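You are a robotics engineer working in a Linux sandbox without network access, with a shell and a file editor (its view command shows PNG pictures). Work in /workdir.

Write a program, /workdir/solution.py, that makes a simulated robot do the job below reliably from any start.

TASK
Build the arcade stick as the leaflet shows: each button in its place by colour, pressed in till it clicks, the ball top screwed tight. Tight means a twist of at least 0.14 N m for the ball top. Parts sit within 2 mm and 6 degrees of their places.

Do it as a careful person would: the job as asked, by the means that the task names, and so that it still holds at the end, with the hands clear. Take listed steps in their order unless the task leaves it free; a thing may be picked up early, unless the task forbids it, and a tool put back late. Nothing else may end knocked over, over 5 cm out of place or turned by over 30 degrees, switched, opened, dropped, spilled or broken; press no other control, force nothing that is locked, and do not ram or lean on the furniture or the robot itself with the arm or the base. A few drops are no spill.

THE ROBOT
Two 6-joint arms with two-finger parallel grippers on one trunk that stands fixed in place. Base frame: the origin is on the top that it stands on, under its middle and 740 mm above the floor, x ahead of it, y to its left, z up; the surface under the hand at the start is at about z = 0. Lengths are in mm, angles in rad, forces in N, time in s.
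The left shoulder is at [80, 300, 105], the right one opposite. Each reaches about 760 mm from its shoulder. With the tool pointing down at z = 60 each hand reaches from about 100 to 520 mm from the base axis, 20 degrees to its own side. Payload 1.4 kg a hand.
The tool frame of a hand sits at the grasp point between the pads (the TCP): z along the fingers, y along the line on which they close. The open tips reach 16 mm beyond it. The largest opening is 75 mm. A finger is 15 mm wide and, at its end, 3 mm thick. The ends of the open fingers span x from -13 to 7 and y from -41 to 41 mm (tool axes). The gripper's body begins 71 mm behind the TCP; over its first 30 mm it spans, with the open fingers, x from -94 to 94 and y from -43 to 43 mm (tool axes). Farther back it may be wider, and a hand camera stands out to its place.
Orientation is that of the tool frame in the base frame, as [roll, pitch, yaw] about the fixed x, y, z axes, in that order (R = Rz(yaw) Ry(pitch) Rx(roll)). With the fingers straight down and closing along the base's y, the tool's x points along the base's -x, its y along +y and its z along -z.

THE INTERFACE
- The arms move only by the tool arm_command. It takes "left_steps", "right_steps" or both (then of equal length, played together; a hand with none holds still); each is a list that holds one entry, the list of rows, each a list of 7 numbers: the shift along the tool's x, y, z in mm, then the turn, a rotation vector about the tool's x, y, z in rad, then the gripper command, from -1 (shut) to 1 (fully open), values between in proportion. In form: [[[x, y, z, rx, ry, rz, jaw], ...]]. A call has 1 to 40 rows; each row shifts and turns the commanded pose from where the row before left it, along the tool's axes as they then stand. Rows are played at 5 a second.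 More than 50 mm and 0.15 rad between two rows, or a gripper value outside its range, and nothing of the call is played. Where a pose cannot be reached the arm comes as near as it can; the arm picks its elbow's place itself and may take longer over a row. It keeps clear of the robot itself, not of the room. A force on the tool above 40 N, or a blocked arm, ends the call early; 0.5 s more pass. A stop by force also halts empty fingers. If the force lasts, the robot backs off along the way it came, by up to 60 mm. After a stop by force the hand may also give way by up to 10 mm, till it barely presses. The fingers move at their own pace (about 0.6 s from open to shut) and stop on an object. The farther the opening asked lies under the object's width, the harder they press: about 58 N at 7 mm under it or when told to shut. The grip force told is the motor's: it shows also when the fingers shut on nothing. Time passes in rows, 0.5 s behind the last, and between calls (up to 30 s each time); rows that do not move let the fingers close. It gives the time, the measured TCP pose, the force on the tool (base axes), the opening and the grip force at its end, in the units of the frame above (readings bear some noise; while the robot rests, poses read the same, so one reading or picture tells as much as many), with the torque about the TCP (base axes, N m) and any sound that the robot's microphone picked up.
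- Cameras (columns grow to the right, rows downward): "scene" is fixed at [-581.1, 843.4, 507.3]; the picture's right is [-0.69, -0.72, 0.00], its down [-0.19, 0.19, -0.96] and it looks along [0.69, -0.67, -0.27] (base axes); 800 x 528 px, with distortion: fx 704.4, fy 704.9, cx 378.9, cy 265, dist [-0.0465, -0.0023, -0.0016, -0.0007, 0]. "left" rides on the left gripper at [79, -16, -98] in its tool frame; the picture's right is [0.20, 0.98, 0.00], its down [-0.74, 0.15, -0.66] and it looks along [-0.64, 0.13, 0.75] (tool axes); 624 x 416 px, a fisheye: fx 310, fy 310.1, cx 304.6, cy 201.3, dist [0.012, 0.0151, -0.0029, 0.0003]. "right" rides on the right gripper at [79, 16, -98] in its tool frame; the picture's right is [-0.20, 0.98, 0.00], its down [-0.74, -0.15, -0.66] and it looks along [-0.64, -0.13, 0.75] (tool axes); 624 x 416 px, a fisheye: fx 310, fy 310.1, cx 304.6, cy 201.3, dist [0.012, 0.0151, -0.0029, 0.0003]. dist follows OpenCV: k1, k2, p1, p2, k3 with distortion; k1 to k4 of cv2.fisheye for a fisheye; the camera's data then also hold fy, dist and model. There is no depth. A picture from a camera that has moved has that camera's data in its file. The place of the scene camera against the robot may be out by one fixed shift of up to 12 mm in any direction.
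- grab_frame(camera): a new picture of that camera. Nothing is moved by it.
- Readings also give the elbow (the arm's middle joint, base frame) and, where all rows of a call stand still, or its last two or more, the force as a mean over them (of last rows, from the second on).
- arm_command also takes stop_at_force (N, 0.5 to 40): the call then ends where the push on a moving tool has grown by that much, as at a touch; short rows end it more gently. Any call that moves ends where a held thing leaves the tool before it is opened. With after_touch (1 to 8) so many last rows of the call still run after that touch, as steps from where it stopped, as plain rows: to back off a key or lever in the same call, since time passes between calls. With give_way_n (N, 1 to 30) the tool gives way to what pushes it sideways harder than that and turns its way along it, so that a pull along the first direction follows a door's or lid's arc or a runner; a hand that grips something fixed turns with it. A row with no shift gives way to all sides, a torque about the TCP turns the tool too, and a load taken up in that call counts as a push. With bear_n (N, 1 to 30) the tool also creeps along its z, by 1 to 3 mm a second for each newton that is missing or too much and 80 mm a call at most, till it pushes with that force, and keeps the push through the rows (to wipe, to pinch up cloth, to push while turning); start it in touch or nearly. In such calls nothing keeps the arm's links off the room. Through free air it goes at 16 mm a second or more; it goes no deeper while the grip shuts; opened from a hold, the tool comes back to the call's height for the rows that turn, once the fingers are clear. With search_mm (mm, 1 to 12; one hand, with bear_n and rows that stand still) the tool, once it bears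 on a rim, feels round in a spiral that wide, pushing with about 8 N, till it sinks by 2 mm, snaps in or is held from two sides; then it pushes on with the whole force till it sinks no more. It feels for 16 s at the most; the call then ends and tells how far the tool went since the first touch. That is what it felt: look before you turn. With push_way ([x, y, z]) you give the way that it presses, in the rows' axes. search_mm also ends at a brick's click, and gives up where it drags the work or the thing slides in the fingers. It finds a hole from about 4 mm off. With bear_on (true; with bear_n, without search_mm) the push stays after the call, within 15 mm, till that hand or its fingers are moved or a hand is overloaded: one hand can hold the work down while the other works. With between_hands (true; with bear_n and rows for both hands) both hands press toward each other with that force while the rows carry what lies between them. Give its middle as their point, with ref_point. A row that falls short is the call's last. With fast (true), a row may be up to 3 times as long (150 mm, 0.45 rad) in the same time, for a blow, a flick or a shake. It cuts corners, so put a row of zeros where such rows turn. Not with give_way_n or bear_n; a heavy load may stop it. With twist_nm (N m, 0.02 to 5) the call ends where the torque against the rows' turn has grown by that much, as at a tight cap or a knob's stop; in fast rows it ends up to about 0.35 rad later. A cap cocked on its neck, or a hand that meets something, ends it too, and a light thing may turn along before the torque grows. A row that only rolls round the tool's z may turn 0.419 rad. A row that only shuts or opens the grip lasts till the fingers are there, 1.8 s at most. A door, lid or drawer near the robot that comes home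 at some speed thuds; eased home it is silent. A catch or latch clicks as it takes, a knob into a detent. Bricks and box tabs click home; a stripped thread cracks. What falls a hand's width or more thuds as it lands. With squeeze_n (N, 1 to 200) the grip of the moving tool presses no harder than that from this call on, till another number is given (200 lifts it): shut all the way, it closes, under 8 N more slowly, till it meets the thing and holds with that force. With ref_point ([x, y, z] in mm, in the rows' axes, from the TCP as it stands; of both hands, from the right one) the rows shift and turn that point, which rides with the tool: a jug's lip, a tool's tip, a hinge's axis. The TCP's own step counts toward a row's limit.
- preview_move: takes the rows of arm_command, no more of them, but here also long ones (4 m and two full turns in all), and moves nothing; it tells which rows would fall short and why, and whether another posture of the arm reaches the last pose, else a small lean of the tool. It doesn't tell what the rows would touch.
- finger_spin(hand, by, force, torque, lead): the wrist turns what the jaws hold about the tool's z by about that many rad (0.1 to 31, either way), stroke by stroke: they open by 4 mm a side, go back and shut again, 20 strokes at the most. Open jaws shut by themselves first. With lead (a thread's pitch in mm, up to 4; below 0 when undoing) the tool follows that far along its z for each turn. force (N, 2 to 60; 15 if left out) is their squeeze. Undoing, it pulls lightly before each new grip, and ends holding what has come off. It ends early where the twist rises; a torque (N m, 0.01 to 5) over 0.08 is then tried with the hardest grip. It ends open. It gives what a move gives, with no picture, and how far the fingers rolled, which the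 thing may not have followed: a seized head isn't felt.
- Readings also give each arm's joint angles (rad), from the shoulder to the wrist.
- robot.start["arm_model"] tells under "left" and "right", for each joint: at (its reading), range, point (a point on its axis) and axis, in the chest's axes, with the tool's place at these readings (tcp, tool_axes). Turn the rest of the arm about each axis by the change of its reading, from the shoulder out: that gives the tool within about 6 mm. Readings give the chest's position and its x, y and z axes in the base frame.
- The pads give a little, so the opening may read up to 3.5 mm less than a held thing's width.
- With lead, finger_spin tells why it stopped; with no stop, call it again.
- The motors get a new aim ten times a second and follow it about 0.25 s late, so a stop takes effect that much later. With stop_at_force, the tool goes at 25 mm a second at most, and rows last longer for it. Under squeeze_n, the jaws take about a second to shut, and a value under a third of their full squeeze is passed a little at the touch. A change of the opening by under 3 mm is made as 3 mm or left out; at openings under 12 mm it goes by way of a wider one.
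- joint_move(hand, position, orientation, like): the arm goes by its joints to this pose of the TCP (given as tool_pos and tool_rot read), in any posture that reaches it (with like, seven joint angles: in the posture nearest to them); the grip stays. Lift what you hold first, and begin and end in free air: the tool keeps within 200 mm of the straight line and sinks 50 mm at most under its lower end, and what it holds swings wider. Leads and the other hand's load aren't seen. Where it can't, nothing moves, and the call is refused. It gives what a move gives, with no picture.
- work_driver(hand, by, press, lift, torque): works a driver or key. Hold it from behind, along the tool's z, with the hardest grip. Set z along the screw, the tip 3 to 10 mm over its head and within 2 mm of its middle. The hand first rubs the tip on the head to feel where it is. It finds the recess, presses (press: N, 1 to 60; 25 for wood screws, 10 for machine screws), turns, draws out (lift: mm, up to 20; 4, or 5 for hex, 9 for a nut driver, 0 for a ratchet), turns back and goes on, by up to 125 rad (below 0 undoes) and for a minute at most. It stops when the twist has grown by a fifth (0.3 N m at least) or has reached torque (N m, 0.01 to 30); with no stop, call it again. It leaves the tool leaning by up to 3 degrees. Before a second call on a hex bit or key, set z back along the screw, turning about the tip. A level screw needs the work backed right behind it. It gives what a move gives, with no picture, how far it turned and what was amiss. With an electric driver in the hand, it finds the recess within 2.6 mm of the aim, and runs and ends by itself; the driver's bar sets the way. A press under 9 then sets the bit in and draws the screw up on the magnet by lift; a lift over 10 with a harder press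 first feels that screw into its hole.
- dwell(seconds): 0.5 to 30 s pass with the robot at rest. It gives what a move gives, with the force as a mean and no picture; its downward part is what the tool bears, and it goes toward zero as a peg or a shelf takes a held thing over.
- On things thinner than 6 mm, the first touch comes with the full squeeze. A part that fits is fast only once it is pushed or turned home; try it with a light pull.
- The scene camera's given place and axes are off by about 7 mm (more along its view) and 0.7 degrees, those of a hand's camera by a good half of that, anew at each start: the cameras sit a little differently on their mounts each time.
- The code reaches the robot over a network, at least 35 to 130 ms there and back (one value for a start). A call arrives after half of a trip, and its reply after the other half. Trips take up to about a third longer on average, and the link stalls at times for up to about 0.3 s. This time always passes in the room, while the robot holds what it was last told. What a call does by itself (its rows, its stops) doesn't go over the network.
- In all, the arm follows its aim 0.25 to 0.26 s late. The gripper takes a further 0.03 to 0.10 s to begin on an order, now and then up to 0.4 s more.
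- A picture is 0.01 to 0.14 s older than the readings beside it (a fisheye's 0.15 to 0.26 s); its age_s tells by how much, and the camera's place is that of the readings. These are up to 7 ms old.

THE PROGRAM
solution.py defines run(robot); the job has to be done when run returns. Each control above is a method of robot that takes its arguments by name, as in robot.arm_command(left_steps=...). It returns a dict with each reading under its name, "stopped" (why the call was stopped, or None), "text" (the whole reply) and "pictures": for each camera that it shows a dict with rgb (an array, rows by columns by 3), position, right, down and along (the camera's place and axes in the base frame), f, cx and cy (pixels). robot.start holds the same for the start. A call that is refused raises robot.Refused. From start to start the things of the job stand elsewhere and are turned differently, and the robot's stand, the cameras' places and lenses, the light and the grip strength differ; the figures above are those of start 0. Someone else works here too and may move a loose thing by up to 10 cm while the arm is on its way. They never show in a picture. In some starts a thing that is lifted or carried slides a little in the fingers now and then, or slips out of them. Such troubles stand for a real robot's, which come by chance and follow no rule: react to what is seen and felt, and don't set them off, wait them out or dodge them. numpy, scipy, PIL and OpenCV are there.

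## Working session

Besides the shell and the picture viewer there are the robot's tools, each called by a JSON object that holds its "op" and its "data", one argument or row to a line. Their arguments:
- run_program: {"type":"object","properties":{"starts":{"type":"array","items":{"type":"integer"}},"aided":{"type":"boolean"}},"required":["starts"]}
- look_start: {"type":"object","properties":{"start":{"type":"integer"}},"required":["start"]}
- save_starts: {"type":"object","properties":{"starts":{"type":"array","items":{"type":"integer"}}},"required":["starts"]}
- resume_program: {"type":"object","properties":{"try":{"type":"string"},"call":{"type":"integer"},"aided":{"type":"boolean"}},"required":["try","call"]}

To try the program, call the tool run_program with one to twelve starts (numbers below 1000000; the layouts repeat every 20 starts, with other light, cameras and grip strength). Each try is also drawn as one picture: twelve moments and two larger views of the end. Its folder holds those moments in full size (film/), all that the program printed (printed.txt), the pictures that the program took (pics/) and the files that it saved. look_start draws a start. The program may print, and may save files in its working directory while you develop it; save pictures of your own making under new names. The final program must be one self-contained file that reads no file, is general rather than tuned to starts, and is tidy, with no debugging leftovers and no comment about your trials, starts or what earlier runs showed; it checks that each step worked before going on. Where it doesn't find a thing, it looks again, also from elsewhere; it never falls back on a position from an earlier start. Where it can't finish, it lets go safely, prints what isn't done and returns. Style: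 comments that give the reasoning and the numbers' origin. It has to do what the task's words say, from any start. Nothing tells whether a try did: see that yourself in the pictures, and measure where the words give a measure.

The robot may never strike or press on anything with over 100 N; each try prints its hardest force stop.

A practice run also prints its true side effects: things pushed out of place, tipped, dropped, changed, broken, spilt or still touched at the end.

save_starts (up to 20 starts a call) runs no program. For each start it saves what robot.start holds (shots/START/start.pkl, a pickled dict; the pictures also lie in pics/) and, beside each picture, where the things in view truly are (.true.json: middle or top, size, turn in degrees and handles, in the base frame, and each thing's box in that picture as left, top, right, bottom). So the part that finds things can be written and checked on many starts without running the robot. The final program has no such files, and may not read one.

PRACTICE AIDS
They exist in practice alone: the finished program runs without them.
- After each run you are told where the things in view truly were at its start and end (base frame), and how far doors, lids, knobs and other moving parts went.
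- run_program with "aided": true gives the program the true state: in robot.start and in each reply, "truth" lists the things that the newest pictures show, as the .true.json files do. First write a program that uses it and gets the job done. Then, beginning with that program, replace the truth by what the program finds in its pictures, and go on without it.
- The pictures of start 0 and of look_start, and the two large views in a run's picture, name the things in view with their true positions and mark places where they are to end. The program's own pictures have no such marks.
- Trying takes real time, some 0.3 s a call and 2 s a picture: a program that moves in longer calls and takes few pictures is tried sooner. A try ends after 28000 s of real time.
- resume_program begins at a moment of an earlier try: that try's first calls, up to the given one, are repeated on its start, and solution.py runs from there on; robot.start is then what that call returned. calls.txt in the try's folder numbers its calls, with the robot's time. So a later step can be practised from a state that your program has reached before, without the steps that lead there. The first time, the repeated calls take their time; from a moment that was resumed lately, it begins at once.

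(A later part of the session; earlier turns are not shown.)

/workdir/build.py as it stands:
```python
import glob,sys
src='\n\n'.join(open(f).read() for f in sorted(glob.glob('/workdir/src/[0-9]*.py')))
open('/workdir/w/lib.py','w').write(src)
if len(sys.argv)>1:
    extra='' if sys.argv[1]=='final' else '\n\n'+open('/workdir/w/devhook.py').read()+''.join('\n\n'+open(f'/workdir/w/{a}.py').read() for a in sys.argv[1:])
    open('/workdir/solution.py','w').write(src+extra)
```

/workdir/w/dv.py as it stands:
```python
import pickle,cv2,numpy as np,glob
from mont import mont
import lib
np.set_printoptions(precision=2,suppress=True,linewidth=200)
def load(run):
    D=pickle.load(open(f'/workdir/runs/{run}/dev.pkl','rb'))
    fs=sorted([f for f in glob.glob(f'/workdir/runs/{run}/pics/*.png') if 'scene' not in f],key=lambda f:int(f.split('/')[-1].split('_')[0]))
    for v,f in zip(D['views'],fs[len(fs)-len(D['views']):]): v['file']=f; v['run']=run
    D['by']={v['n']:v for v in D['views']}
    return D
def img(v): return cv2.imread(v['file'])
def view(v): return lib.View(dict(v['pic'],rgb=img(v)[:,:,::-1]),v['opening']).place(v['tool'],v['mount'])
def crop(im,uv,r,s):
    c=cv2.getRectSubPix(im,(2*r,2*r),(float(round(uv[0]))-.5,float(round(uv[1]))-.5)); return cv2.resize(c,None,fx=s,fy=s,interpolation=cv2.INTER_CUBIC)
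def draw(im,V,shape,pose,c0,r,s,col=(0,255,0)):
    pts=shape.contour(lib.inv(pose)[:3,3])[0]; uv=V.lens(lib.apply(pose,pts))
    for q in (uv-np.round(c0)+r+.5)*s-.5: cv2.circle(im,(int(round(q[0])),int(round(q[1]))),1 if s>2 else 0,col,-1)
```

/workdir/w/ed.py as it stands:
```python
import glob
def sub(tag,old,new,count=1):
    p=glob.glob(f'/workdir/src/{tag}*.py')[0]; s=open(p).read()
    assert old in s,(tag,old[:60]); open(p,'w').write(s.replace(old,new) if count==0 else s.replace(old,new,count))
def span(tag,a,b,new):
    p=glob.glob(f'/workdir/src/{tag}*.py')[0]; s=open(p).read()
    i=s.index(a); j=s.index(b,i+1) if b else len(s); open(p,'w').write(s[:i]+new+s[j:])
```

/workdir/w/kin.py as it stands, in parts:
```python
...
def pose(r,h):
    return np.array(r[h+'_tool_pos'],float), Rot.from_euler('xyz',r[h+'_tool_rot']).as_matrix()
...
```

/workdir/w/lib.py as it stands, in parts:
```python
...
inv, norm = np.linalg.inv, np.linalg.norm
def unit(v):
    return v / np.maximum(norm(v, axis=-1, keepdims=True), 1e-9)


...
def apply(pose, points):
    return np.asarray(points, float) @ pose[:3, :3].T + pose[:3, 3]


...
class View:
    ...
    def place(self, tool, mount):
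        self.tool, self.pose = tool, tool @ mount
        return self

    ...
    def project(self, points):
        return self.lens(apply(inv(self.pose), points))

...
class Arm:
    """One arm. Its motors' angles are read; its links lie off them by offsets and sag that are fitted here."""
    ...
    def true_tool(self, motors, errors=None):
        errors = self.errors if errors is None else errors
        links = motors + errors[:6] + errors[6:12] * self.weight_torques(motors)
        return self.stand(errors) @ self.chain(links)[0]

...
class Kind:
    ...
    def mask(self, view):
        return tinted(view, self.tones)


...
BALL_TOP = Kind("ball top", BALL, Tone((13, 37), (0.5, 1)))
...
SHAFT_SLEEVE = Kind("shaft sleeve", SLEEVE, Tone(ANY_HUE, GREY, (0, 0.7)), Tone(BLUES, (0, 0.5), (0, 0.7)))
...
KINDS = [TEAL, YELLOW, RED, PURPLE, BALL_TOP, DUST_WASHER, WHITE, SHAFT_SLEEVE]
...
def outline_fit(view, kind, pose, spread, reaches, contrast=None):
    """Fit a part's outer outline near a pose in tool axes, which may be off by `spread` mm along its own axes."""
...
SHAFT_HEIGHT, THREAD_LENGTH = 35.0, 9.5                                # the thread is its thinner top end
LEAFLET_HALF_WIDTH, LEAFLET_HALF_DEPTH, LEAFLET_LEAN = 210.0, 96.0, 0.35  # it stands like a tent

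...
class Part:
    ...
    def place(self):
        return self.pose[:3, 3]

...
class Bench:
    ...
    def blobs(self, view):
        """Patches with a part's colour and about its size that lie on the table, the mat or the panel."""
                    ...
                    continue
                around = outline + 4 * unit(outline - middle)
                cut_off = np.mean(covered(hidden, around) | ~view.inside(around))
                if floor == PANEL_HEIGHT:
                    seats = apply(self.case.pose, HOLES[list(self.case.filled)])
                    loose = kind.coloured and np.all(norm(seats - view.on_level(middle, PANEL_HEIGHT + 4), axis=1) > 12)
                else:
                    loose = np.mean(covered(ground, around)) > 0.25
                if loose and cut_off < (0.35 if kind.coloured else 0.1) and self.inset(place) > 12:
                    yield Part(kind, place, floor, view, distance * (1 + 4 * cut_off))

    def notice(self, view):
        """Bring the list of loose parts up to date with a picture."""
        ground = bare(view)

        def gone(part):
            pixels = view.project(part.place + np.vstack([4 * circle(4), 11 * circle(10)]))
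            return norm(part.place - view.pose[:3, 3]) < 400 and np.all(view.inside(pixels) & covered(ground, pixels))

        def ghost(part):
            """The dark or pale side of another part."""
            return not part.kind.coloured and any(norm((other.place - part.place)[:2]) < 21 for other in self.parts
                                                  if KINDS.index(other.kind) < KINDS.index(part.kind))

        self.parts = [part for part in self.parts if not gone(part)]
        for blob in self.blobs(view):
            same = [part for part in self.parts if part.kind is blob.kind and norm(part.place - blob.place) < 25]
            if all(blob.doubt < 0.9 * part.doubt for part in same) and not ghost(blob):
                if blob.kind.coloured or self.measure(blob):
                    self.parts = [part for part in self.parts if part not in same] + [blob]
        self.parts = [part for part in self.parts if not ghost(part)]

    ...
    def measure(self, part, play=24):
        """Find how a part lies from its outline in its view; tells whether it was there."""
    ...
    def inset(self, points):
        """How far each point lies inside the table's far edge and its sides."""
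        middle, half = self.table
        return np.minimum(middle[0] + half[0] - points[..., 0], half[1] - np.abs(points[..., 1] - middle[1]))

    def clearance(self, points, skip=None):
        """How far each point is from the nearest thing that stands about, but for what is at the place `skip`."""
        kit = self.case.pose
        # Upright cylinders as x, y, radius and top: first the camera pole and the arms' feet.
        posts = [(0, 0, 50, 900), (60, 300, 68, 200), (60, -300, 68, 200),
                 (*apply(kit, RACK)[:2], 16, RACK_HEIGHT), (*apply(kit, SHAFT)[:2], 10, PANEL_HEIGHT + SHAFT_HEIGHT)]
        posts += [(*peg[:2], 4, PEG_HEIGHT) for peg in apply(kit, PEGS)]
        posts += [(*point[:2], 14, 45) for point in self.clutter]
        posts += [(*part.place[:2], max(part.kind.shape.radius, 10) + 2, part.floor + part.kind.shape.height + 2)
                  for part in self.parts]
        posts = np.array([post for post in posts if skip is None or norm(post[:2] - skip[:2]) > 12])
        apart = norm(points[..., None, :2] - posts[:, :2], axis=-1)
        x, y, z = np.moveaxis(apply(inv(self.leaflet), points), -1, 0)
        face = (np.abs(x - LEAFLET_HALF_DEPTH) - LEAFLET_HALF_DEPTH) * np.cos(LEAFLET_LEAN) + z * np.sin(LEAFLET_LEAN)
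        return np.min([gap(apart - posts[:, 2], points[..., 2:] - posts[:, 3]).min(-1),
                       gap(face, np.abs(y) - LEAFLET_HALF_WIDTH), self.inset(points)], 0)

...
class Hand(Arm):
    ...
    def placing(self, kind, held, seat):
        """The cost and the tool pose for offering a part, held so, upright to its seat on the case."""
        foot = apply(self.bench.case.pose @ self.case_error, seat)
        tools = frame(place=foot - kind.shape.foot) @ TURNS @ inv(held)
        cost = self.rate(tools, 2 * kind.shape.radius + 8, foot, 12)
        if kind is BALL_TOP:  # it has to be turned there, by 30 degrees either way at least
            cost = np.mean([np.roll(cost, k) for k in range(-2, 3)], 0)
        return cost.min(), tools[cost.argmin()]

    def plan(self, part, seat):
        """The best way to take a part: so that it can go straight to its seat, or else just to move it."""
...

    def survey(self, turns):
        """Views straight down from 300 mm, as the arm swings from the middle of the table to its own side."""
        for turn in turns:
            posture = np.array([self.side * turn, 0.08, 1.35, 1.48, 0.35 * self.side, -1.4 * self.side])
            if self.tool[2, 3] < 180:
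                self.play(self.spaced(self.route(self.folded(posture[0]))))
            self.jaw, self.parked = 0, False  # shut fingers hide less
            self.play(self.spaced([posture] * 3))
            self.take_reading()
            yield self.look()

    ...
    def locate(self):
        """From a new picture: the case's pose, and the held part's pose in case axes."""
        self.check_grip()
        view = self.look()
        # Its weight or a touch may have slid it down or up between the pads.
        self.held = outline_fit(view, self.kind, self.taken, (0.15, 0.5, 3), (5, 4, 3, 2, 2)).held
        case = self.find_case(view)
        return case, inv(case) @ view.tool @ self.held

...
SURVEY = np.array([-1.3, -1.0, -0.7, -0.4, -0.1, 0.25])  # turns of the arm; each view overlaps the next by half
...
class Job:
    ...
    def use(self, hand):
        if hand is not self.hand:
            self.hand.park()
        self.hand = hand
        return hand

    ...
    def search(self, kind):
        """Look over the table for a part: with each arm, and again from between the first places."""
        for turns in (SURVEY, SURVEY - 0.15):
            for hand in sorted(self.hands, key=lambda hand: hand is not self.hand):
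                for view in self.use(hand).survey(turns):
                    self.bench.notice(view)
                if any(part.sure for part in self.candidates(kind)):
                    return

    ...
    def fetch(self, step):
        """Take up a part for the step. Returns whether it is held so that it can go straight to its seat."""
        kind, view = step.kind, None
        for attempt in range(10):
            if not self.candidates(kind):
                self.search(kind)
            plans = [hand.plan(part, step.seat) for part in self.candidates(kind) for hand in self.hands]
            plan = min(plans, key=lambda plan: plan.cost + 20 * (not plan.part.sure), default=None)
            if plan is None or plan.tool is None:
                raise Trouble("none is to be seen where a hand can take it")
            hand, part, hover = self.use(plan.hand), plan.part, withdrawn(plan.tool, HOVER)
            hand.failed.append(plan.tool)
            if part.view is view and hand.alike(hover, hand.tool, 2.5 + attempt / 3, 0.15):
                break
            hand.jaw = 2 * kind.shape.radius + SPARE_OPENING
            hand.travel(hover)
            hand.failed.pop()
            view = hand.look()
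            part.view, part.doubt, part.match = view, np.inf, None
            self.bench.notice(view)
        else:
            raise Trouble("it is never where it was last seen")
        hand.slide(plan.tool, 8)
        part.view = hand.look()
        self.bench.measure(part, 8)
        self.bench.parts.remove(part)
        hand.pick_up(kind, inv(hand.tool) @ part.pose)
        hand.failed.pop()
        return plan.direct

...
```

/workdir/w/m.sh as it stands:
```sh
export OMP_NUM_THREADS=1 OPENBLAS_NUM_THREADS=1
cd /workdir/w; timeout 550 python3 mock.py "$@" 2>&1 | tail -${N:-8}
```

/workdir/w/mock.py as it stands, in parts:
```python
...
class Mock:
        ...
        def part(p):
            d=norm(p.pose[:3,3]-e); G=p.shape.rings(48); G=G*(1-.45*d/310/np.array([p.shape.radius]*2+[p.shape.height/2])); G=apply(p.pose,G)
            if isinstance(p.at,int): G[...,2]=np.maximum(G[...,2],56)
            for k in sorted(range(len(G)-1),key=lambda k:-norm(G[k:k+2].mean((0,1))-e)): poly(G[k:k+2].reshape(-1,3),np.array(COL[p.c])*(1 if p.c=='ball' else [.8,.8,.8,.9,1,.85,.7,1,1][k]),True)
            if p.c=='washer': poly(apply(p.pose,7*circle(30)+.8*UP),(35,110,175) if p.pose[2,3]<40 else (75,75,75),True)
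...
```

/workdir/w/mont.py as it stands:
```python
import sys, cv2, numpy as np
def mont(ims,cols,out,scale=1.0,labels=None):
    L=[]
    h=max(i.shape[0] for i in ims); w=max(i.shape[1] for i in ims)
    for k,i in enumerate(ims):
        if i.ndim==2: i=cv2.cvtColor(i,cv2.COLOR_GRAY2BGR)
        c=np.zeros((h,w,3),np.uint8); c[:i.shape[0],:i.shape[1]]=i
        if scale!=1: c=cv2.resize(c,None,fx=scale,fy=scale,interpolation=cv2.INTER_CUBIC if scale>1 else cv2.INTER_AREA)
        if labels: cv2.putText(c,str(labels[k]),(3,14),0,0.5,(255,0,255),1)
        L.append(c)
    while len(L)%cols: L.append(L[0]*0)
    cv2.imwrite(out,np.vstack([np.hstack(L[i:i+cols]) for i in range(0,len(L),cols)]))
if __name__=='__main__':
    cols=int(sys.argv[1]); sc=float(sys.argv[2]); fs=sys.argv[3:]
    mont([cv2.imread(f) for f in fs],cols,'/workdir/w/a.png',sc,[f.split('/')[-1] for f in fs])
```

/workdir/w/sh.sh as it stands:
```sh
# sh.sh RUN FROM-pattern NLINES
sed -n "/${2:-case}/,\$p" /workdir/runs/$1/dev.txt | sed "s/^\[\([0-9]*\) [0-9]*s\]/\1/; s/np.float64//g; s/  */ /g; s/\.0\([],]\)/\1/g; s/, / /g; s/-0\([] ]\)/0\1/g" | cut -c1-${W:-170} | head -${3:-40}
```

```bash
cd /workdir/w; cat > t.py <<'E'
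from dv import *
from lib import *
D=load('m14'); B=Bench(); B.case.pose=D['case']; B.table=(np.array([350,0]),np.array([380,620]))
class R: start=D['start']
H={h:Arm(R,h) for h in('left','right')}
for h in H: H[h].errors=D['errors'][h]
for n in (4,6,8,10,12):
    v=D['by'][n]; V=view(v).place(H[v['h']].true_tool(v['motors']),v['mount'])
    c=np.round(V.project([138,231,6])).astype(int); print(n,c,SHAFT_SLEEVE.mask(V)[c[1]-15:c[1]+15,c[0]-15:c[0]+15].sum(),V.rgb[c[1],c[0]],[(B.measure(b),b.match) for b in B.blobs(V) if b.kind is SHAFT_SLEEVE])
rows=pickle.load(open('/workdir/w/blobs.pkl','rb'))
for r in rows:
    if r['what']=='blob' and r['kind'][0] in 'sdw' and r['share']>1.2 and r['d']>30:
        v=load(r['run'])['by'][r['n']]; o=min(v['truth'],key=lambda t:norm((t['centre']-r['place'])[:2])); d=norm((o['centre']-r['place'])[:2])
        if d>17: print(r['run'][9:],r['n'],r['kind'][:5],round(r['dist']),round(r['share'],2),np.round(r['place']),o['name'],round(d))
E
python3 t.py
```

```text
4 [-19  73] 0 [170.18 168.18 160.18] []
6 [-12 103] 0 [168.84 166.84 158.84] []
8 [-11 132] 0 [168.91 166.91 158.91] []
10 [-18 157] 0 [169.26 167.26 159.26] []
12 [-29 178] 0 [169.13 167.13 159.13] []
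0 30 white 456 1.28 [ 89. 344.  16.] dust washer 208
6 68 dust  170 1.69 [395. 360.   5.] small white button 31
13 30 white 418 1.25 [ 81. 349.  16.] red button 181
13 49 white 457 1.29 [ 47. 204.  16.] dust washer 204
13 53 white 447 1.29 [ 83. 336.  16.] red button 178
13 55 shaft 319 1.23 [412. 225.  17.] teal button 18
14 66 dust  189 1.51 [382. 305.   1.] small white button 35
14 66 shaft 169 1.36 [366. 302.  13.] small white button 19
14 155 shaft 345 1.36 [182. 185.  17.] dust washer 25
14 157 shaft 340 1.26 [181. 184.  17.] dust washer 26
14 188 shaft 452 1.22 [185. 153.  17.] dust washer 54
14 294 shaft 333 1.33 [187. 186.  17.] dust washer 21
14 315 shaft 331 1.26 [188. 188.  17.] dust washer 19
14 401 shaft 373 1.24 [187. 182.  17.] dust washer 25
14 403 shaft 370 1.28 [188. 182.  17.] dust washer 25
14 451 shaft 353 1.33 [132. 202.  13.] shaft sleeve 35
14 453 shaft 353 1.24 [184. 183.  17.] dust washer 26
14 455 shaft 337 1.25 [180. 176.  17.] dust washer 34
14 483 shaft 410 1.2 [188. 183.  17.] dust washer 25
14 485 shaft 403 1.43 [187. 180.  17.] dust washer 27
```

```bash
cd /workdir/w; python3 - <<'E'
from ed import *
span('60','        def ghost(part)','        self.parts = [part for part in self.parts if not gone','''        def ghost(part):
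            """The dark or pale side of another part, which lies on the same line of sight."""
            sight = unit(part.place - part.view.pose[:3, 3])
            return not part.kind.coloured and any(
                norm(np.cross(other.place - part.place, sight)) < other.kind.shape.radius + 3
                for other in self.parts if KINDS.index(other.kind) < KINDS.index(part.kind))

''')
sub('60',"and self.inset(place) > 12:","and self.inset(place) > 12 and not plate:")
sub('60',"                if loose and cut_off","                plate = np.all(np.abs(np.abs(place[:2]) - ARM_FOOT) < FOOT_PLATE_HALF)\n                if loose and cut_off")
sub('60',"LEAFLET_HALF_WIDTH, LEAFLET_HALF_DEPTH, LEAFLET_LEAN =","ARM_FOOT, FOOT_PLATE_HALF = np.array([60.0, 300.0]), (42, 110)         # of either arm, in the base frame\nLEAFLET_HALF_WIDTH, LEAFLET_HALF_DEPTH, LEAFLET_LEAN =")
sub('60',"(60, 300, 68, 200), (60, -300, 68, 200)","(*ARM_FOOT, 68, 200), (*ARM_FOOT * [1, -1], 68, 200)")
sub('70',"def survey(self, turns):","def survey(self, turns, nod=0.0):")
sub('70',"[self.side * turn, 0.08, 1.35, 1.48,","[self.side * turn, 0.08 - nod / 2, 1.35 + 1.5 * nod, 1.48,")
sub('80','''        for turns in (SURVEY, SURVEY - 0.15):''','''        for turns, nod in ((SURVEY, 0), (SURVEY - 0.15, 0.2), (SURVEY, -0.15)):''')
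sub('80',"self.use(hand).survey(turns):\n                    self.bench","self.use(hand).survey(turns, nod):\n                    self.bench")
sub('80',"plan.cost + 20 * (not plan.part.sure)","plan.cost + 30 * max(1.45 - plan.part.match, 0)")
sub('70','''        if kind is BALL_TOP:  # it has''','''        rise = unit(apply(tools[0], self.mount[:3, 3]) - foot)[2]
        cost += (1 - rise) ** 2 if rise > 0.3 else np.inf  # the camera has to look down on the panel
        if kind is BALL_TOP:  # it has''')
sub('70','''        self.held = outline_fit(view, self.kind, self.taken, (0.15, 0.5, 3), (5, 4, 3, 2, 2)).held
''','''        end_on = abs(unit(apply(inv(self.taken), self.mount[:3, 3]))[2]) > 0.85  # then that cannot be seen
        spread = (3, 0.5, 0.5) if end_on else (0.15, 0.5, 3)
        self.held = outline_fit(view, self.kind, self.taken, spread, (5, 4, 3, 2, 2)).held
''')
E
cd ..; python3 build.py trace shaft strip; sh w/m.sh 14; sh w/sh.sh m14 "== shaft" 24
```

```text
MOCK 14 undone [('teal', None), ('yellow', None), ('red', None), ('purple', None), ('red', None), ('purple', None), ('yellow', None), ('teal', None), ('white', None), ('white', None)] sim 553s pics 77 cpu 26s
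59 ===== shaft sleeve None t 91.6
59 SEARCH
87 meas dust v87 d326 True 1.64 [190 202 13] tilt 2/0 err [-0.3 0.4 0.5]
87 meas shaft v87 d349 True 1.58 [139 231 7] tilt 86/90 err [-0.6 1.1 1]
93 meas white v93 d297 True 1.99 [340 302 21] tilt 6/0 err [-0.2 -1 0.7]
97 travel L [135 231 53] pitch -0.39 roll 0.00 j6 0.3 slack 0.17
99 meas shaft v99 d174 True 1.80 [138 231 6] tilt 86/90 err [-0.5 -0.4 0.3]
99 travel L [143 231 53] pitch -0.44 roll 0.00 j6 0.2 slack 0.15
101 meas shaft v101 d173 True 1.79 [137 231 6] tilt 90/90 err [-0.6 -0.6 -0.2]
103 meas shaft v103 d141 True 1.83 [138 231 6] tilt 89/90 err [-0.1 -0.7 -0.3]
106 grip 12.1 moved [-0.1 0 0.4] 0.98 [-0.3 0 15.2] [0.94 0 0.34] F [0 0 0]
106 NOT DIRECT
106 set_down
106 travel L [448 377 54] pitch -0.52 roll 0.00 j6 1.3 slack 0.24
111 meas white v111 d215 True 1.97 [340 299 20] tilt 1/0 err [-2.2 1.1 0]
111 meas shaft v111 d174 True 1.78 [451 370 6] tilt 86/90 err [-2.1 0.5 0.1]
111 travel L [453 361 51] pitch 0.30 roll -0.00 j6 1.7 slack 0.18
113 meas shaft v113 d165 True 1.73 [451 371 7] tilt 89/90 err [-1.3 0.3 0.4]
115 meas shaft v115 d143 True 1.81 [451 370 6] tilt 90/90 err [-1.4 0.1 -0.2]
118 grip 12.1 moved [0.1 0 -1.4] 0.75 [-6.4 0 15.3] [0.94 0 -0.35] F [0 0 0]
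118 insert
118 travel L [294 83 126] pitch -1.21 roll 0.00 j6 1.3 slack 0.33
120 loc 0.72 foot [1 -0.4 12] slid [0 0.1 -0.1] tilt 0/180 err [-1.1 0 -1.5] Fz 0.0
122 loc 0.75 foot [0.4 0.5 4.9] slid [0 0.1 -0.1] tilt 0/180 err [-1.1 0.2 -1.5] Fz 0.0
```

{"op": "run_program", "data": {
  "starts": [13,14,6,8],
  "aided": true
}}

```text
start 13: the program ran to its end; ended at 1067 s after 531 calls; force stops 0; side effects: none; picture: runs/012_start13/film.png
truly, at the start (base frame, mm): shaft sleeve middle [324.0, 203.0, 17.0], turned 26.0 degrees; dust washer middle [245.0, 256.0, 12.0], turned -90.0 degrees; teal button middle [430.0, 226.0, 20.0], turned -90.0 degrees; yellow button middle [370.0, -219.0, 20.0], turned -90.0 degrees; red button middle [261.0, 331.0, 20.0], turned 11.0 degrees; purple button middle [305.0, -154.0, 20.0], turned -90.0 degrees; red button middle [435.0, -154.0, 20.0], turned -90.0 degrees; purple button middle [468.0, 304.0, 20.0], turned -100.0 degrees; yellow button middle [249.0, -248.0, 20.0], turned -90.0 degrees; teal button middle [365.0, 226.0, 20.0], turned -90.0 degrees; small white button middle [370.0, 320.0, 20.0], turned -17.0 degrees; small white button middle [421.0, -248.0, 20.0], turned 87.0 degrees; ball top middle [370.0, -154.0, 21.0], turned -90.0 degrees; microfibre cloth middle [335.0, 512.0, 15.0], its own corners [[419.0, 480.0, 9.0], [357.0, 535.0, 1.0], [215.0, 560.0, 1.0], [357.0, 409.0, 1.0]], 26% lying open; arcade stick case middle [350.0, 36.0, 48.0], turned -90.0 degrees; arcade kit mat middle [350.0, 36.0, 7.0], turned -90.0 degrees
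truly, at the end (base frame, mm): shaft sleeve middle [345.0, 129.0, 69.0], turned -90.0 degrees; dust washer middle [346.0, 129.0, 57.0], turned -141.0 degrees; teal button middle [430.0, 228.0, 20.0], turned -90.0 degrees; yellow button middle [370.0, -217.0, 20.0], turned -90.0 degrees; red button middle [261.0, 333.0, 20.0], turned 11.0 degrees; purple button middle [305.0, -152.0, 20.0], turned -90.0 degrees; red button middle [435.0, -152.0, 20.0], turned -90.0 degrees; purple button middle [468.0, 306.0, 20.0], turned -100.0 degrees; yellow button middle [249.0, -246.0, 20.0], turned -90.0 degrees; teal button middle [365.0, 228.0, 20.0], turned -90.0 degrees; small white button middle [370.0, 322.0, 20.0], turned -17.0 degrees; small white button middle [421.0, -246.0, 20.0], turned 87.0 degrees; ball top middle [345.0, 129.0, 99.0], turned -120.0 degrees; microfibre cloth middle [335.0, 512.0, 15.0], its own corners [[419.0, 480.0, 9.0], [357.0, 535.0, 1.0], [215.0, 560.0, 1.0], [357.0, 409.0, 1.0]], 26% lying open; arcade stick case middle [350.0, 41.0, 48.0], turned -90.0 degrees; arcade kit mat middle [350.0, 38.0, 7.0], turned -90.0 degrees
ball top: the left arm stopped: stopped in row 14 (left hand): the held thing left the tool; the commanded pose is now the measured one
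ball top: the left arm stopped: stopped in row 15 (left hand): the held thing left the tool; the commanded pose is now the measured one
ball top: the left arm stopped: stopped in row 16 (left hand): the held thing left the tool; the commanded pose is now the measured one
ball top: the left arm stopped: stopped in row 16 (left hand): the held thing left the tool; the commanded pose is now the measured one
ball top: the left arm stopped: stopped in row 16 (left hand): the held thing left the tool; the commanded pose is now the measured one
ball top: the left arm stopped: stopped in row 16 (left hand): the held thing left the tool; the commanded pose is now the measured one
ball top: the left arm stopped: stopped in row 15 (left hand): the held thing left the tool; the commanded pose is now the measured one
ball top: the left arm stopped: stopped in row 16 (left hand): the held thing left the tool; the commanded pose is now the measured one
ball top: the left arm stopped: stopped in row 16 (left hand): the held thing left the tool; the commanded pose is now the measured one
Stopped: too many tries. Not done: ball top.

start 14: the program ran to its end; ended at 248 s after 176 calls; force stops 0; side effects: none; picture: runs/012_start14/film.png
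truly, at the start (base frame, mm): shaft sleeve middle [144.0, 235.0, 6.0], turned 85.0 degrees; dust washer middle [195.0, 206.0, 12.0], turned -90.0 degrees; teal button middle [446.0, 197.0, 19.0], turned -97.0 degrees; yellow button middle [313.0, -285.0, 20.0], turned 43.0 degrees; red button middle [272.0, 251.0, 20.0], turned 56.0 degrees; purple button middle [257.0, -221.0, 20.0], turned 71.0 degrees; red button middle [430.0, -157.0, 20.0], turned -121.0 degrees; purple button middle [434.0, 288.0, 20.0], turned 162.0 degrees; yellow button middle [222.0, -311.0, 20.0], turned -64.0 degrees; teal button middle [325.0, 205.0, 20.0], turned 5.0 degrees; small white button middle [347.0, 304.0, 20.0], turned -153.0 degrees; small white button middle [431.0, -314.0, 20.0], turned 47.0 degrees; ball top middle [320.0, -204.0, 21.0], turned -90.0 degrees; microfibre cloth middle [285.0, 462.0, 15.0], its own corners [[369.0, 430.0, 9.0], [307.0, 485.0, 1.0], [165.0, 510.0, 1.0], [307.0, 359.0, 1.0]], 26% lying open; arcade stick case middle [300.0, -14.0, 48.0], turned -90.0 degrees; arcade kit mat middle [300.0, -14.0, 7.0], turned -90.0 degrees
truly, at the end (base frame, mm): shaft sleeve middle [145.0, 238.0, 6.0], turned 86.0 degrees; dust washer middle [195.0, 206.0, 12.0], turned -90.0 degrees; teal button middle [446.0, 197.0, 19.0], turned -97.0 degrees; yellow button middle [313.0, -285.0, 20.0], turned 42.0 degrees; red button middle [272.0, 252.0, 20.0], turned 59.0 degrees; purple button middle [257.0, -221.0, 20.0], turned 71.0 degrees; red button middle [430.0, -157.0, 20.0], turned -121.0 degrees; purple button middle [434.0, 288.0, 20.0], turned 162.0 degrees; yellow button middle [222.0, -311.0, 20.0], turned -64.0 degrees; teal button middle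 [325.0, 205.0, 20.0], turned 5.0 degrees; small white button middle [347.0, 304.0, 20.0], turned -153.0 degrees; small white button middle [431.0, -314.0, 20.0], turned 47.0 degrees; ball top middle [320.0, -204.0, 21.0], turned -90.0 degrees; microfibre cloth middle [285.0, 462.0, 15.0], its own corners [[369.0, 430.0, 9.0], [307.0, 485.0, 1.0], [165.0, 510.0, 1.0], [307.0, 359.0, 1.0]], 26% lying open; arcade stick case middle [300.0, -14.0, 48.0], turned -90.0 degrees; arcade kit mat middle [300.0, -14.0, 7.0], turned -90.0 degrees
shaft sleeve: the left arm stopped: stopped in row 1 (left hand): the held thing left the tool; the commanded pose is now the measured one
shaft sleeve: none is to be seen where a hand can take it
shaft sleeve: none is to be seen where a hand can take it
shaft sleeve: none is to be seen where a hand can take it
shaft sleeve: none is to be seen where a hand can take it
shaft sleeve: none is to be seen where a hand can take it
shaft sleeve: none is to be seen where a hand can take it
shaft sleeve: none is to be seen where a hand can take it
shaft sleeve: none is to be seen where a hand can take it
Stopped: too many tries. Not done: shaft sleeve, dust washer, ball top.

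start 6: the program ran to its end; ended at 670 s after 303 calls; force stops 0; side effects: none; picture: runs/012_start6/film.png
truly, at the start (base frame, mm): shaft sleeve middle [201.0, 356.0, 13.0], turned 73.0 degrees; dust washer middle [245.0, 306.0, 12.0], turned -90.0 degrees; teal button middle [496.0, 186.0, 19.0], turned -150.0 degrees; yellow button middle [392.0, -219.0, 20.0], turned 171.0 degrees; red button middle [305.0, 341.0, 20.0], turned -90.0 degrees; purple button middle [305.0, -104.0, 20.0], turned -90.0 degrees; red button middle [435.0, -104.0, 20.0], turned -90.0 degrees; purple button middle [435.0, 341.0, 20.0], turned -90.0 degrees; yellow button middle [283.0, -216.0, 20.0], turned 78.0 degrees; teal button middle [365.0, 276.0, 20.0], turned -90.0 degrees; small white button middle [370.0, 341.0, 20.0], turned -90.0 degrees; small white button middle [557.0, -193.0, 16.0], turned 12.0 degrees; ball top middle [370.0, -104.0, 21.0], turned -90.0 degrees; arcade stick case middle [350.0, 86.0, 48.0], turned -90.0 degrees; arcade kit mat middle [350.0, 86.0, 7.0], turned -90.0 degrees; microfibre cloth middle [335.0, 562.0, 15.0], its own corners [[419.0, 530.0, 9.0], [357.0, 585.0, 1.0], [215.0, 610.0, 1.0], [357.0, 459.0, 1.0]], 26% lying open
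truly, at the end (base frame, mm): shaft sleeve middle [346.0, 174.0, 69.0], turned -18.0 degrees; dust washer middle [346.0, 174.0, 57.0], turned -141.0 degrees; teal button middle [496.0, 186.0, 19.0], turned -150.0 degrees; yellow button middle [392.0, -219.0, 20.0], turned 170.0 degrees; red button middle [305.0, 341.0, 20.0], turned -90.0 degrees; purple button middle [305.0, -104.0, 20.0], turned -90.0 degrees; red button middle [435.0, -104.0, 20.0], turned -90.0 degrees; purple button middle [435.0, 341.0, 20.0], turned -90.0 degrees; yellow button middle [283.0, -216.0, 20.0], turned 78.0 degrees; teal button middle [365.0, 276.0, 20.0], turned -90.0 degrees; small white button middle [370.0, 341.0, 20.0], turned -90.0 degrees; small white button middle [557.0, -193.0, 16.0], turned 12.0 degrees; ball top middle [346.0, 174.0, 99.0], turned -30.0 degrees; microfibre cloth middle [335.0, 562.0, 15.0], its own corners [[419.0, 530.0, 9.0], [357.0, 585.0, 1.0], [215.0, 610.0, 1.0], [357.0, 459.0, 1.0]], 26% lying open; arcade stick case middle [350.0, 86.0, 48.0], turned -90.0 degrees; arcade kit mat middle [350.0, 86.0, 7.0], turned -90.0 degrees
ball top: the left arm stopped: stopped in row 16 (left hand): the held thing left the tool; the commanded pose is now the measured one

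start 8: the program ran to its end; ended at 1122 s after 815 calls; force stops 0; side effects: none; picture: runs/012_start8/film.png
truly, at the start (base frame, mm): shaft sleeve middle [194.0, 220.0, 6.0], turned -93.0 degrees; dust washer middle [245.0, 306.0, 12.0], turned -90.0 degrees; teal button middle [430.0, 276.0, 20.0], turned -90.0 degrees; yellow button middle [370.0, -169.0, 20.0], turned -90.0 degrees; red button middle [264.0, 359.0, 20.0], turned 115.0 degrees; purple button middle [204.0, -59.0, 19.0], turned -87.0 degrees; red button middle [435.0, -104.0, 20.0], turned -90.0 degrees; purple button middle [427.0, 384.0, 20.0], turned 84.0 degrees; yellow button middle [282.0, -214.0, 20.0], turned -45.0 degrees; teal button middle [365.0, 276.0, 20.0], turned -90.0 degrees; small white button middle [370.0, 341.0, 20.0], turned -90.0 degrees; small white button middle [435.0, -169.0, 20.0], turned -90.0 degrees; ball top middle [332.0, -110.0, 21.0], turned 149.0 degrees; arcade stick case middle [350.0, 86.0, 48.0], turned -90.0 degrees; arcade kit mat middle [350.0, 86.0, 7.0], turned -90.0 degrees; arcade stick leaflet middle [612.0, 108.0, 133.0], turned -89.0 degrees
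truly, at the end (base frame, mm): shaft sleeve middle [346.0, 174.0, 69.0], turned 48.0 degrees; dust washer middle [346.0, 174.0, 79.0], turned 176.0 degrees; teal button middle [430.0, 276.0, 20.0], turned -90.0 degrees; yellow button middle [370.0, -169.0, 20.0], turned -90.0 degrees; red button middle [264.0, 359.0, 20.0], turned 115.0 degrees; purple button middle [204.0, -59.0, 19.0], turned -87.0 degrees; red button middle [435.0, -104.0, 20.0], turned -90.0 degrees; purple button middle [427.0, 384.0, 20.0], turned 84.0 degrees; yellow button middle [282.0, -214.0, 20.0], turned -45.0 degrees; teal button middle [380.0, 280.0, 20.0], turned -91.0 degrees; small white button middle [370.0, 341.0, 20.0], turned -90.0 degrees; small white button middle [435.0, -169.0, 20.0], turned -90.0 degrees; ball top middle [332.0, -110.0, 21.0], turned 149.0 degrees; microfibre cloth middle [335.0, 562.0, 15.0], its own corners [[419.0, 530.0, 9.0], [357.0, 585.0, 1.0], [215.0, 610.0, 1.0], [357.0, 459.0, 1.0]], 26% lying open; arcade stick case middle [350.0, 86.0, 48.0], turned -90.0 degrees; arcade kit mat middle [350.0, 86.0, 7.0], turned -90.0 degrees
dust washer: it is not seen in its place
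dust washer: none is to be seen where a hand can take it
dust washer: none is to be seen where a hand can take it
dust washer: none is to be seen where a hand can take it
dust washer: none is to be seen where a hand can take it
dust washer: none is to be seen where a hand can take it
dust washer: none is to be seen where a hand can take it
dust washer: none is to be seen where a hand can take it
dust washer: none is to be seen where a hand can take it
Stopped: too many tries. Not done: dust washer, ball top.
```

```bash
cd /workdir; export W=135; sh w/sh.sh 012_start6 "== shaft" 90 | grep -v travel; echo; sh w/sh.sh 012_start13 "== shaft" 52 | grep -v "travel"
```

```text
59 ===== shaft sleeve None t 109.0
62 meas dust v62 d152 True 1.61 [247 308 12] tilt 2/0 err [1.6 1.9 0.1]
62 meas white v62 d246 True 1.27 [374 343 20] tilt 3/0 err [3.8 0.2 -0.4]
62 meas shaft v62 d160 True 1.75 [203 359 13] tilt 1/0 err [2.7 2.1 -0.4]
64 meas shaft v64 d156 True 1.76 [203 359 13] tilt 1/0 err [2.8 2.4 -0.4]
66 meas shaft v66 d131 True 1.77 [203 358 14] tilt 4/0 err [1.5 1.7 0.7]
69 grip 11.7 moved [0.3 0 -0.1] 1.0 [-0.7 0 11.2] [-0.2 0 -0.98] F [1 -1 -1.6]
69 insert
71 loc 0.65 foot [-2.1 1 10.9] slid [0 -0.1 -0.4] tilt 0/1 err [-0.3 -0.2 -0.5] Fz 0.4
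73 loc 0.53 foot [0.3 0 6.2] slid [0 -0.1 -0.4] tilt 0/1 err [0.2 0 -0.1] Fz 1.2
75 loc 0.50 foot [0.8 0 -4.4] slid [0 -0.1 -0.5] tilt 0/1 err [-0.1 -0.4 -0.7] Fz 0.8
80 in_place True [-4. 88. 13.]
80 ===== dust washer None t 146.6
82 meas dust v82 d155 True 1.75 [247 307 12] tilt 1/0 err [-0.1 1.7 0.4]
84 meas dust v84 d134 True 1.58 [247 306 11] tilt 0/0 err [0.1 1.1 -1]
87 grip 35.5 moved [1 0.1 0.1] 0.92 [-3.3 0.1 13.2] [-0.2 0 -0.98] F [0.8 0 -1.4]
87 insert
89 loc 0.92 foot [-0.6 -0.9 10.5] slid [0 0.3 0] tilt 0/0 err [2 0.6 -1.7] Fz 0.1
91 loc 0.83 foot [0.3 0 6.5] slid [-0.1 0.3 0] tilt 0/0 err [1.1 0.5 -1.7] Fz 0.5
94 loc 0.21 foot [1 0.2 -17.6] slid [0 -0.2 1.7] tilt 1/10 err [1.5 -0.7 -0.8] Fz 0.2
98 in_place True [-4. 88. 1.]
98 ===== ball top None t 174.9
98 meas ball v35 d349 True 1.75 [370 -105 20] tilt 6/0 err [0.4 0.1 -0.5]
100 meas white v100 d301 True 1.72 [556 -196 17] tilt 5/0 err [0.9 -1.2 0.8]
100 meas ball v100 d150 True 1.86 [370 -108 19] tilt 1/0 err [2.4 -0.7 -1.7]
102 meas ball v102 d147 True 1.86 [370 -107 19] tilt 6/0 err [2.2 -0.5 -2.1]
104 meas ball v104 d125 True 1.67 [372 -108 22] tilt 1/0 err [2.3 1.7 0.7]
107 grip 33.1 moved [-0.4 0.1 0] 0.98 [-2.5 0.1 1.9] [-0.3 0 -0.96] F [-1.8 0.8 -1.2]
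107 insert
109 loc 0.92 foot [0.8 0.5 11.4] slid [0 -0.1 -0.3] tilt 0/2 err [0 0.1 -1.1] Fz 0.0
111 loc 0.97 foot [1 -1 7.1] slid [0 0 -0.4] tilt 0/2 err [0.5 -0.1 -1.4] Fz 0.8
113 loc 0.95 foot [0.4 0.4 4.6] slid [0.1 0 -0.4] tilt 0/2 err [0.3 0.4 -0.9] Fz 0.6
115 loc 0.95 foot [0.6 -0.1 -4.7] slid [0 0 -0.3] tilt 0/0 err [0.5 0 -1.2] Fz -0.1
116 screw
118 ball 48.2 0.99 [-4. 88. 49.] Mz 
151 ball 46.3 0.9 [-4. 88. 47.] Mz None:-0.02 6 3 4 5 9 20:0.02 3
176 ball 44.6 0.87 [-4. 88. 45.] Mz 5 5 6 4 4 6
201 ball 42.9 0.9 [-4. 88. 43.] Mz 6 5 4 6 7 7
213 tight 6 13 20:0.28
217 strip 8:0.11 [4.2] [-4. 88. 43.]
221 strip 11 [8] [-4. 88. 43.]
225 strip 16:0.13 [10.5] [-4. 88. 43.]
228 > arm_command {} [338 201.6 108.4] F [-1.7 1.8 -0.3] M [-0.04 -0.05 -0.01] w 5.5 0.0 ['stopped in row 16 (left hand): the held thin
229 TROUBLE in stroke the left arm stopped: stopped in row 16 (left hand): the held thing left the tool; the commanded pose is now the 
229 recover
244 ball 42.1 0.99 [-4. 88. 43.] Mz 
244 in_place True [-4. 88. 43.]
244 screw
246 ball 42.3 0.91 [-4. 88. 43.] Mz 
266 tight None:0.02 14 20:0.20 18 20:0.30
270 strip 8:0.16 [7.4] [-4. 88. 43.]
274 strip 20 [8.6] [-4. 88. 43.]
278 strip 16:0.19 [14] [-4. 88. 43.]
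282 strip 20:0.28 [18.3] [-4. 88. 43.]
286 strip 26:0.35 [23.7] [-4. 88. 43.]
290 strip 32:0.40 [27.7] [-4. 88. 43.]
294 strip 40:0.54 [39.3] [-4. 88. 43.]
298 strip 50:0.60 [51.2] [-4. 88. 43.]
302 strip 200:0.90 [50.7] [-4. 88. 43.]
303 END 670.0

59 ===== shaft sleeve None t 99.8
62 meas shaft v62 d163 True 1.71 [313 205 18] tilt 10/0 err [-0.7 2.1 1.2]
64 meas shaft v64 d167 True 1.82 [313 207 16] tilt 3/0 err [1.6 1.6 -0.5]
66 meas shaft v66 d163 True 1.79 [314 207 17] tilt 1/0 err [1 1.3 0.1]
68 meas shaft v68 d136 True 1.71 [314 205 17] tilt 12/0 err [-0.5 1.6 0.4]
71 grip 11.7 moved [0.7 0 0] 0.71 [-1.7 0 12.3] [-0.18 0 -0.98] F [-0.1 -0.3 -0.4]
71 insert
73 loc 0.41 foot [0.2 0.4 8.4] slid [0 0.1 -0.5] tilt 1/10 err [-0.6 -0.1 -1] Fz 1.7
75 loc 0.44 foot [0.6 -0.2 6.8] slid [0 0.1 -0.5] tilt 0/11 err [-0.8 0.1 0.4] Fz 0.4
77 loc 0.38 foot [0.5 -0.4 5.1] slid [0 0.1 -0.5] tilt 0/11 err [-0.1 0.5 -1.3] Fz -1.5
79 loc 0.44 foot [-0.7 -0.4 -4.1] slid [0 0.1 -0.5] tilt 0/11 err [0.1 0.1 -0.4] Fz 1.0
84 in_place True [-4. 88. 13.]
84 ===== dust washer None t 144.6
86 meas dust v86 d160 True 1.73 [236 260 12] tilt 0/0 err [0.3 1.6 0]
86 meas white v86 d272 True 1.49 [362 326 21] tilt 1/0 err [2.2 1.9 0.6]
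88 meas dust v88 d136 True 1.63 [234 260 12] tilt 0/0 err [-1.1 2.3 -0.2]
91 grip 35.9 moved [0.9 0.1 0.1] 0.95 [-1.7 0.1 12.2] [-0.2 0 -0.98] F [0.1 -1.1 -0.9]
91 insert
93 loc 0.87 foot [0.7 -0.7 10.6] slid [0 0.2 -0.1] tilt 0/0 err [1.1 0.7 -0.6] Fz -0.1
95 loc 0.84 foot [-0.1 0.3 5.9] slid [0 0.2 -0.1] tilt 0/0 err [1.2 0 -1.3] Fz 0.4
98 loc 0.18 foot [0.3 0.7 -19.7] slid [0 0.2 -1.4] tilt 0/17 err [0.8 -0.2 -2.9] Fz 0.7
102 in_place True [-4. 88. 1.]
102 ===== ball top None t 171.8
102 meas ball v35 d343 True 1.84 [364 -150 20] tilt 8/0 err [0.8 -0.1 -0.5]
105 meas ball v105 d154 True 1.68 [364 -151 20] tilt 2/0 err [-0.5 0.5 -0.8]
107 meas ball v107 d141 True 1.49 [364 -149 19] tilt 4/0 err [1.7 0 -1.7]
110 grip 32.9 moved [-0.9 0 0.5] 0.96 [-2.9 0 4.7] [-0.48 0 -0.88] F [0.1 -0.4 -1.8]
110 insert
112 loc 0.63 foot [0.9 -1.1 11.1] slid [0 0 0.1] tilt 0/1 err [-1 0.1 -0.4] Fz -1.2
114 loc 0.68 foot [-1.7 0 0.6] slid [0.1 0 0] tilt 0/1 err [-0.2 -0.4 -0.9] Fz -1.3
116 loc 0.70 foot [0.2 -0.1 5.6] slid [0 0 0.1] tilt 0/1 err [0.2 -0.1 -0.9] Fz 0.7
118 loc 0.67 foot [-0.3 0 -4.3] slid [0.1 0 0.1] tilt 0/0 err [-0.3 0 -0.8] Fz 1.9
119 screw
122 ball 48.4 0.93 [-4. 88. 49.] Mz 
151 ball 46.6 0.92 [-4. 88. 47.] Mz None:0.01 5 3 5 6 4 6
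176 ball 44.8 0.91 [-4. 88. 45.] Mz 7 3 4 6 6 3
201 ball 43.2 0.86 [-4. 88. 44.] Mz 8 2 4 11 9 8
220 > arm_command {} [357.6 94.3 110.1] F [-1.4 -0.9 0.7] M [-0.02 0.04 -0.02] w 3.2 0.0 ['stopped in row 14 (left hand): the held thin
221 TROUBLE in stroke the left arm stopped: stopped in row 14 (left hand): the held thing left the tool; the commanded pose is now the 
221 recover
```

```bash
cd /workdir; export W=135; sh w/sh.sh 012_start14 "== shaft" 16; echo; sh w/sh.sh 012_start8 "== shaft" 42
```

```text
59 ===== shaft sleeve None t 104.0
60 travel L [145 229 53] pitch -0.37 roll 0.00 j6 0.3 slack 0.30
62 meas shaft v62 d170 True 1.70 [139 233 7] tilt 87/90 err [-1.1 0.6 1.5]
64 meas shaft v64 d141 True 1.70 [141 230 6] tilt 88/90 err [1.5 -1.7 0.2]
65 > arm_command {'squeeze_n': 20} [134.2 237.2 29.6] F [1.1 -0.2 -0.3] M [0.02 0.05 -0.03] w 0.0 40.4 ['stopped in row 1 (left hand): 
66 TROUBLE in pick_up the left arm stopped: stopped in row 1 (left hand): the held thing left the tool; the commanded pose is now the m
66 recover
69 meas shaft v69 d392 True 1.58 [141 233 8] tilt 84/90 err [0.4 1.7 1.7]
79 TROUBLE in fetch none is to be seen where a hand can take it
79 recover
91 TROUBLE in fetch none is to be seen where a hand can take it
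91 recover
103 TROUBLE in fetch none is to be seen where a hand can take it
103 recover
115 TROUBLE in fetch none is to be seen where a hand can take it
115 recover

59 ===== shaft sleeve None t 105.4
60 travel L [199 209 51] pitch 0.45 roll 0.00 j6 0.5 slack 0.49
62 meas shaft v62 d155 True 1.62 [207 217 7] tilt 90/90 err [-0.2 1.3 0.7]
62 travel L [196 217 50] pitch 0.46 roll 0.00 j6 0.5 slack 0.47
64 meas shaft v64 d156 True 1.70 [207 217 6] tilt 90/90 err [0.2 1 0.5]
64 travel L [198 217 50] pitch 0.27 roll 0.00 j6 0.4 slack 0.56
66 meas dust v66 d217 True 1.48 [260 303 13] tilt 0/0 err [1.2 1.6 0.6]
66 meas shaft v66 d160 True 1.82 [207 217 6] tilt 90/90 err [0.4 1 0.1]
68 meas shaft v68 d138 True 1.30 [206 216 7] tilt 91/90 err [-0.3 0.7 0.5]
71 grip 11.5 moved [0 0 -0.6] 0.96 [-5.8 0 13.6] [0.97 0 -0.26] F [-1.2 0.2 -1]
71 insert
71 travel L [355 180 124] pitch -1.31 roll 0.00 j6 1.8 slack 0.23
73 loc 0.59 foot [-1.6 1 11.6] slid [0 0.1 0.4] tilt 0/1 err [-0.8 -0.2 -0.8] Fz 0.5
75 loc 0.52 foot [-0.2 -0.8 4.4] slid [0 -0.1 0] tilt 0/1 err [-0.9 0.4 -1] Fz 0.2
77 loc 0.52 foot [0.2 0.1 5.2] slid [0 -0.2 -0.4] tilt 0/1 err [-0.8 0.3 -1.1] Fz 0.7
79 loc 0.42 foot [-0.3 1.1 -6.2] slid [0 0.1 -1.8] tilt 1/1 err [-0.7 0 -2.5] Fz 1.4
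82 travel L [352 174 129] pitch 0.30 roll 0.00 j6 -0.2 slack 0.43
84 in_place True [-4. 88. 13.]
84 ===== dust washer None t 154.7
84 travel L [257 299 55] pitch 0.20 roll 0.00 j6 0.9 slack 0.49
86 meas dust v86 d158 True 1.80 [258 304 12] tilt 0/0 err [1.8 1.6 0.1]
88 meas dust v88 d135 True 1.59 [258 303 12] tilt 0/0 err [1.7 1.2 0.2]
91 grip 35.8 moved [2.4 0 0] 0.59 [-4.6 0 12.4] [-0.2 0 -0.98] F [1.1 -0.1 0.2]
91 insert
91 travel L [352 172 114] pitch 0.20 roll -0.00 j6 -0.2 slack 0.37
93 loc 0.49 foot [-0.2 0.5 9.5] slid [0 -0.1 -0.2] tilt 0/4 err [3.4 0.2 -3.7] Fz 0.4
95 loc 0.43 foot [-0.2 0.3 3.9] slid [0 -0.1 -0.2] tilt 0/4 err [3.4 0 -3.3] Fz -0.7
98 loc 0.29 foot [2 0.6 -18.4] slid [0 0 -2.8] tilt 1/17 err [2.5 -0.3 -6.6] Fz 4.6
100 travel L [351 173 127] pitch 0.30 roll 0.00 j6 -0.2 slack 0.43
102 in_place False [-4. 88. 23.]
102 recover
111 meas white v111 d335 True 1.39 [384 335 23] tilt 20/0 err [-0.2 -0.1 3.1]
115 travel L [352 172 130] pitch 0.30 roll 0.00 j6 -0.2 slack 0.42
117 in_place False [-4. 88. 23.]
117 SEARCH
166 meas white v166 d301 True 1.99 [385 334 22] tilt 20/0 err [0.7 1 2]
193 TROUBLE in fetch none is to be seen where a hand can take it
193 recover
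205 SEARCH
280 TROUBLE in fetch none is to be seen where a hand can take it
280 recover
292 SEARCH
```

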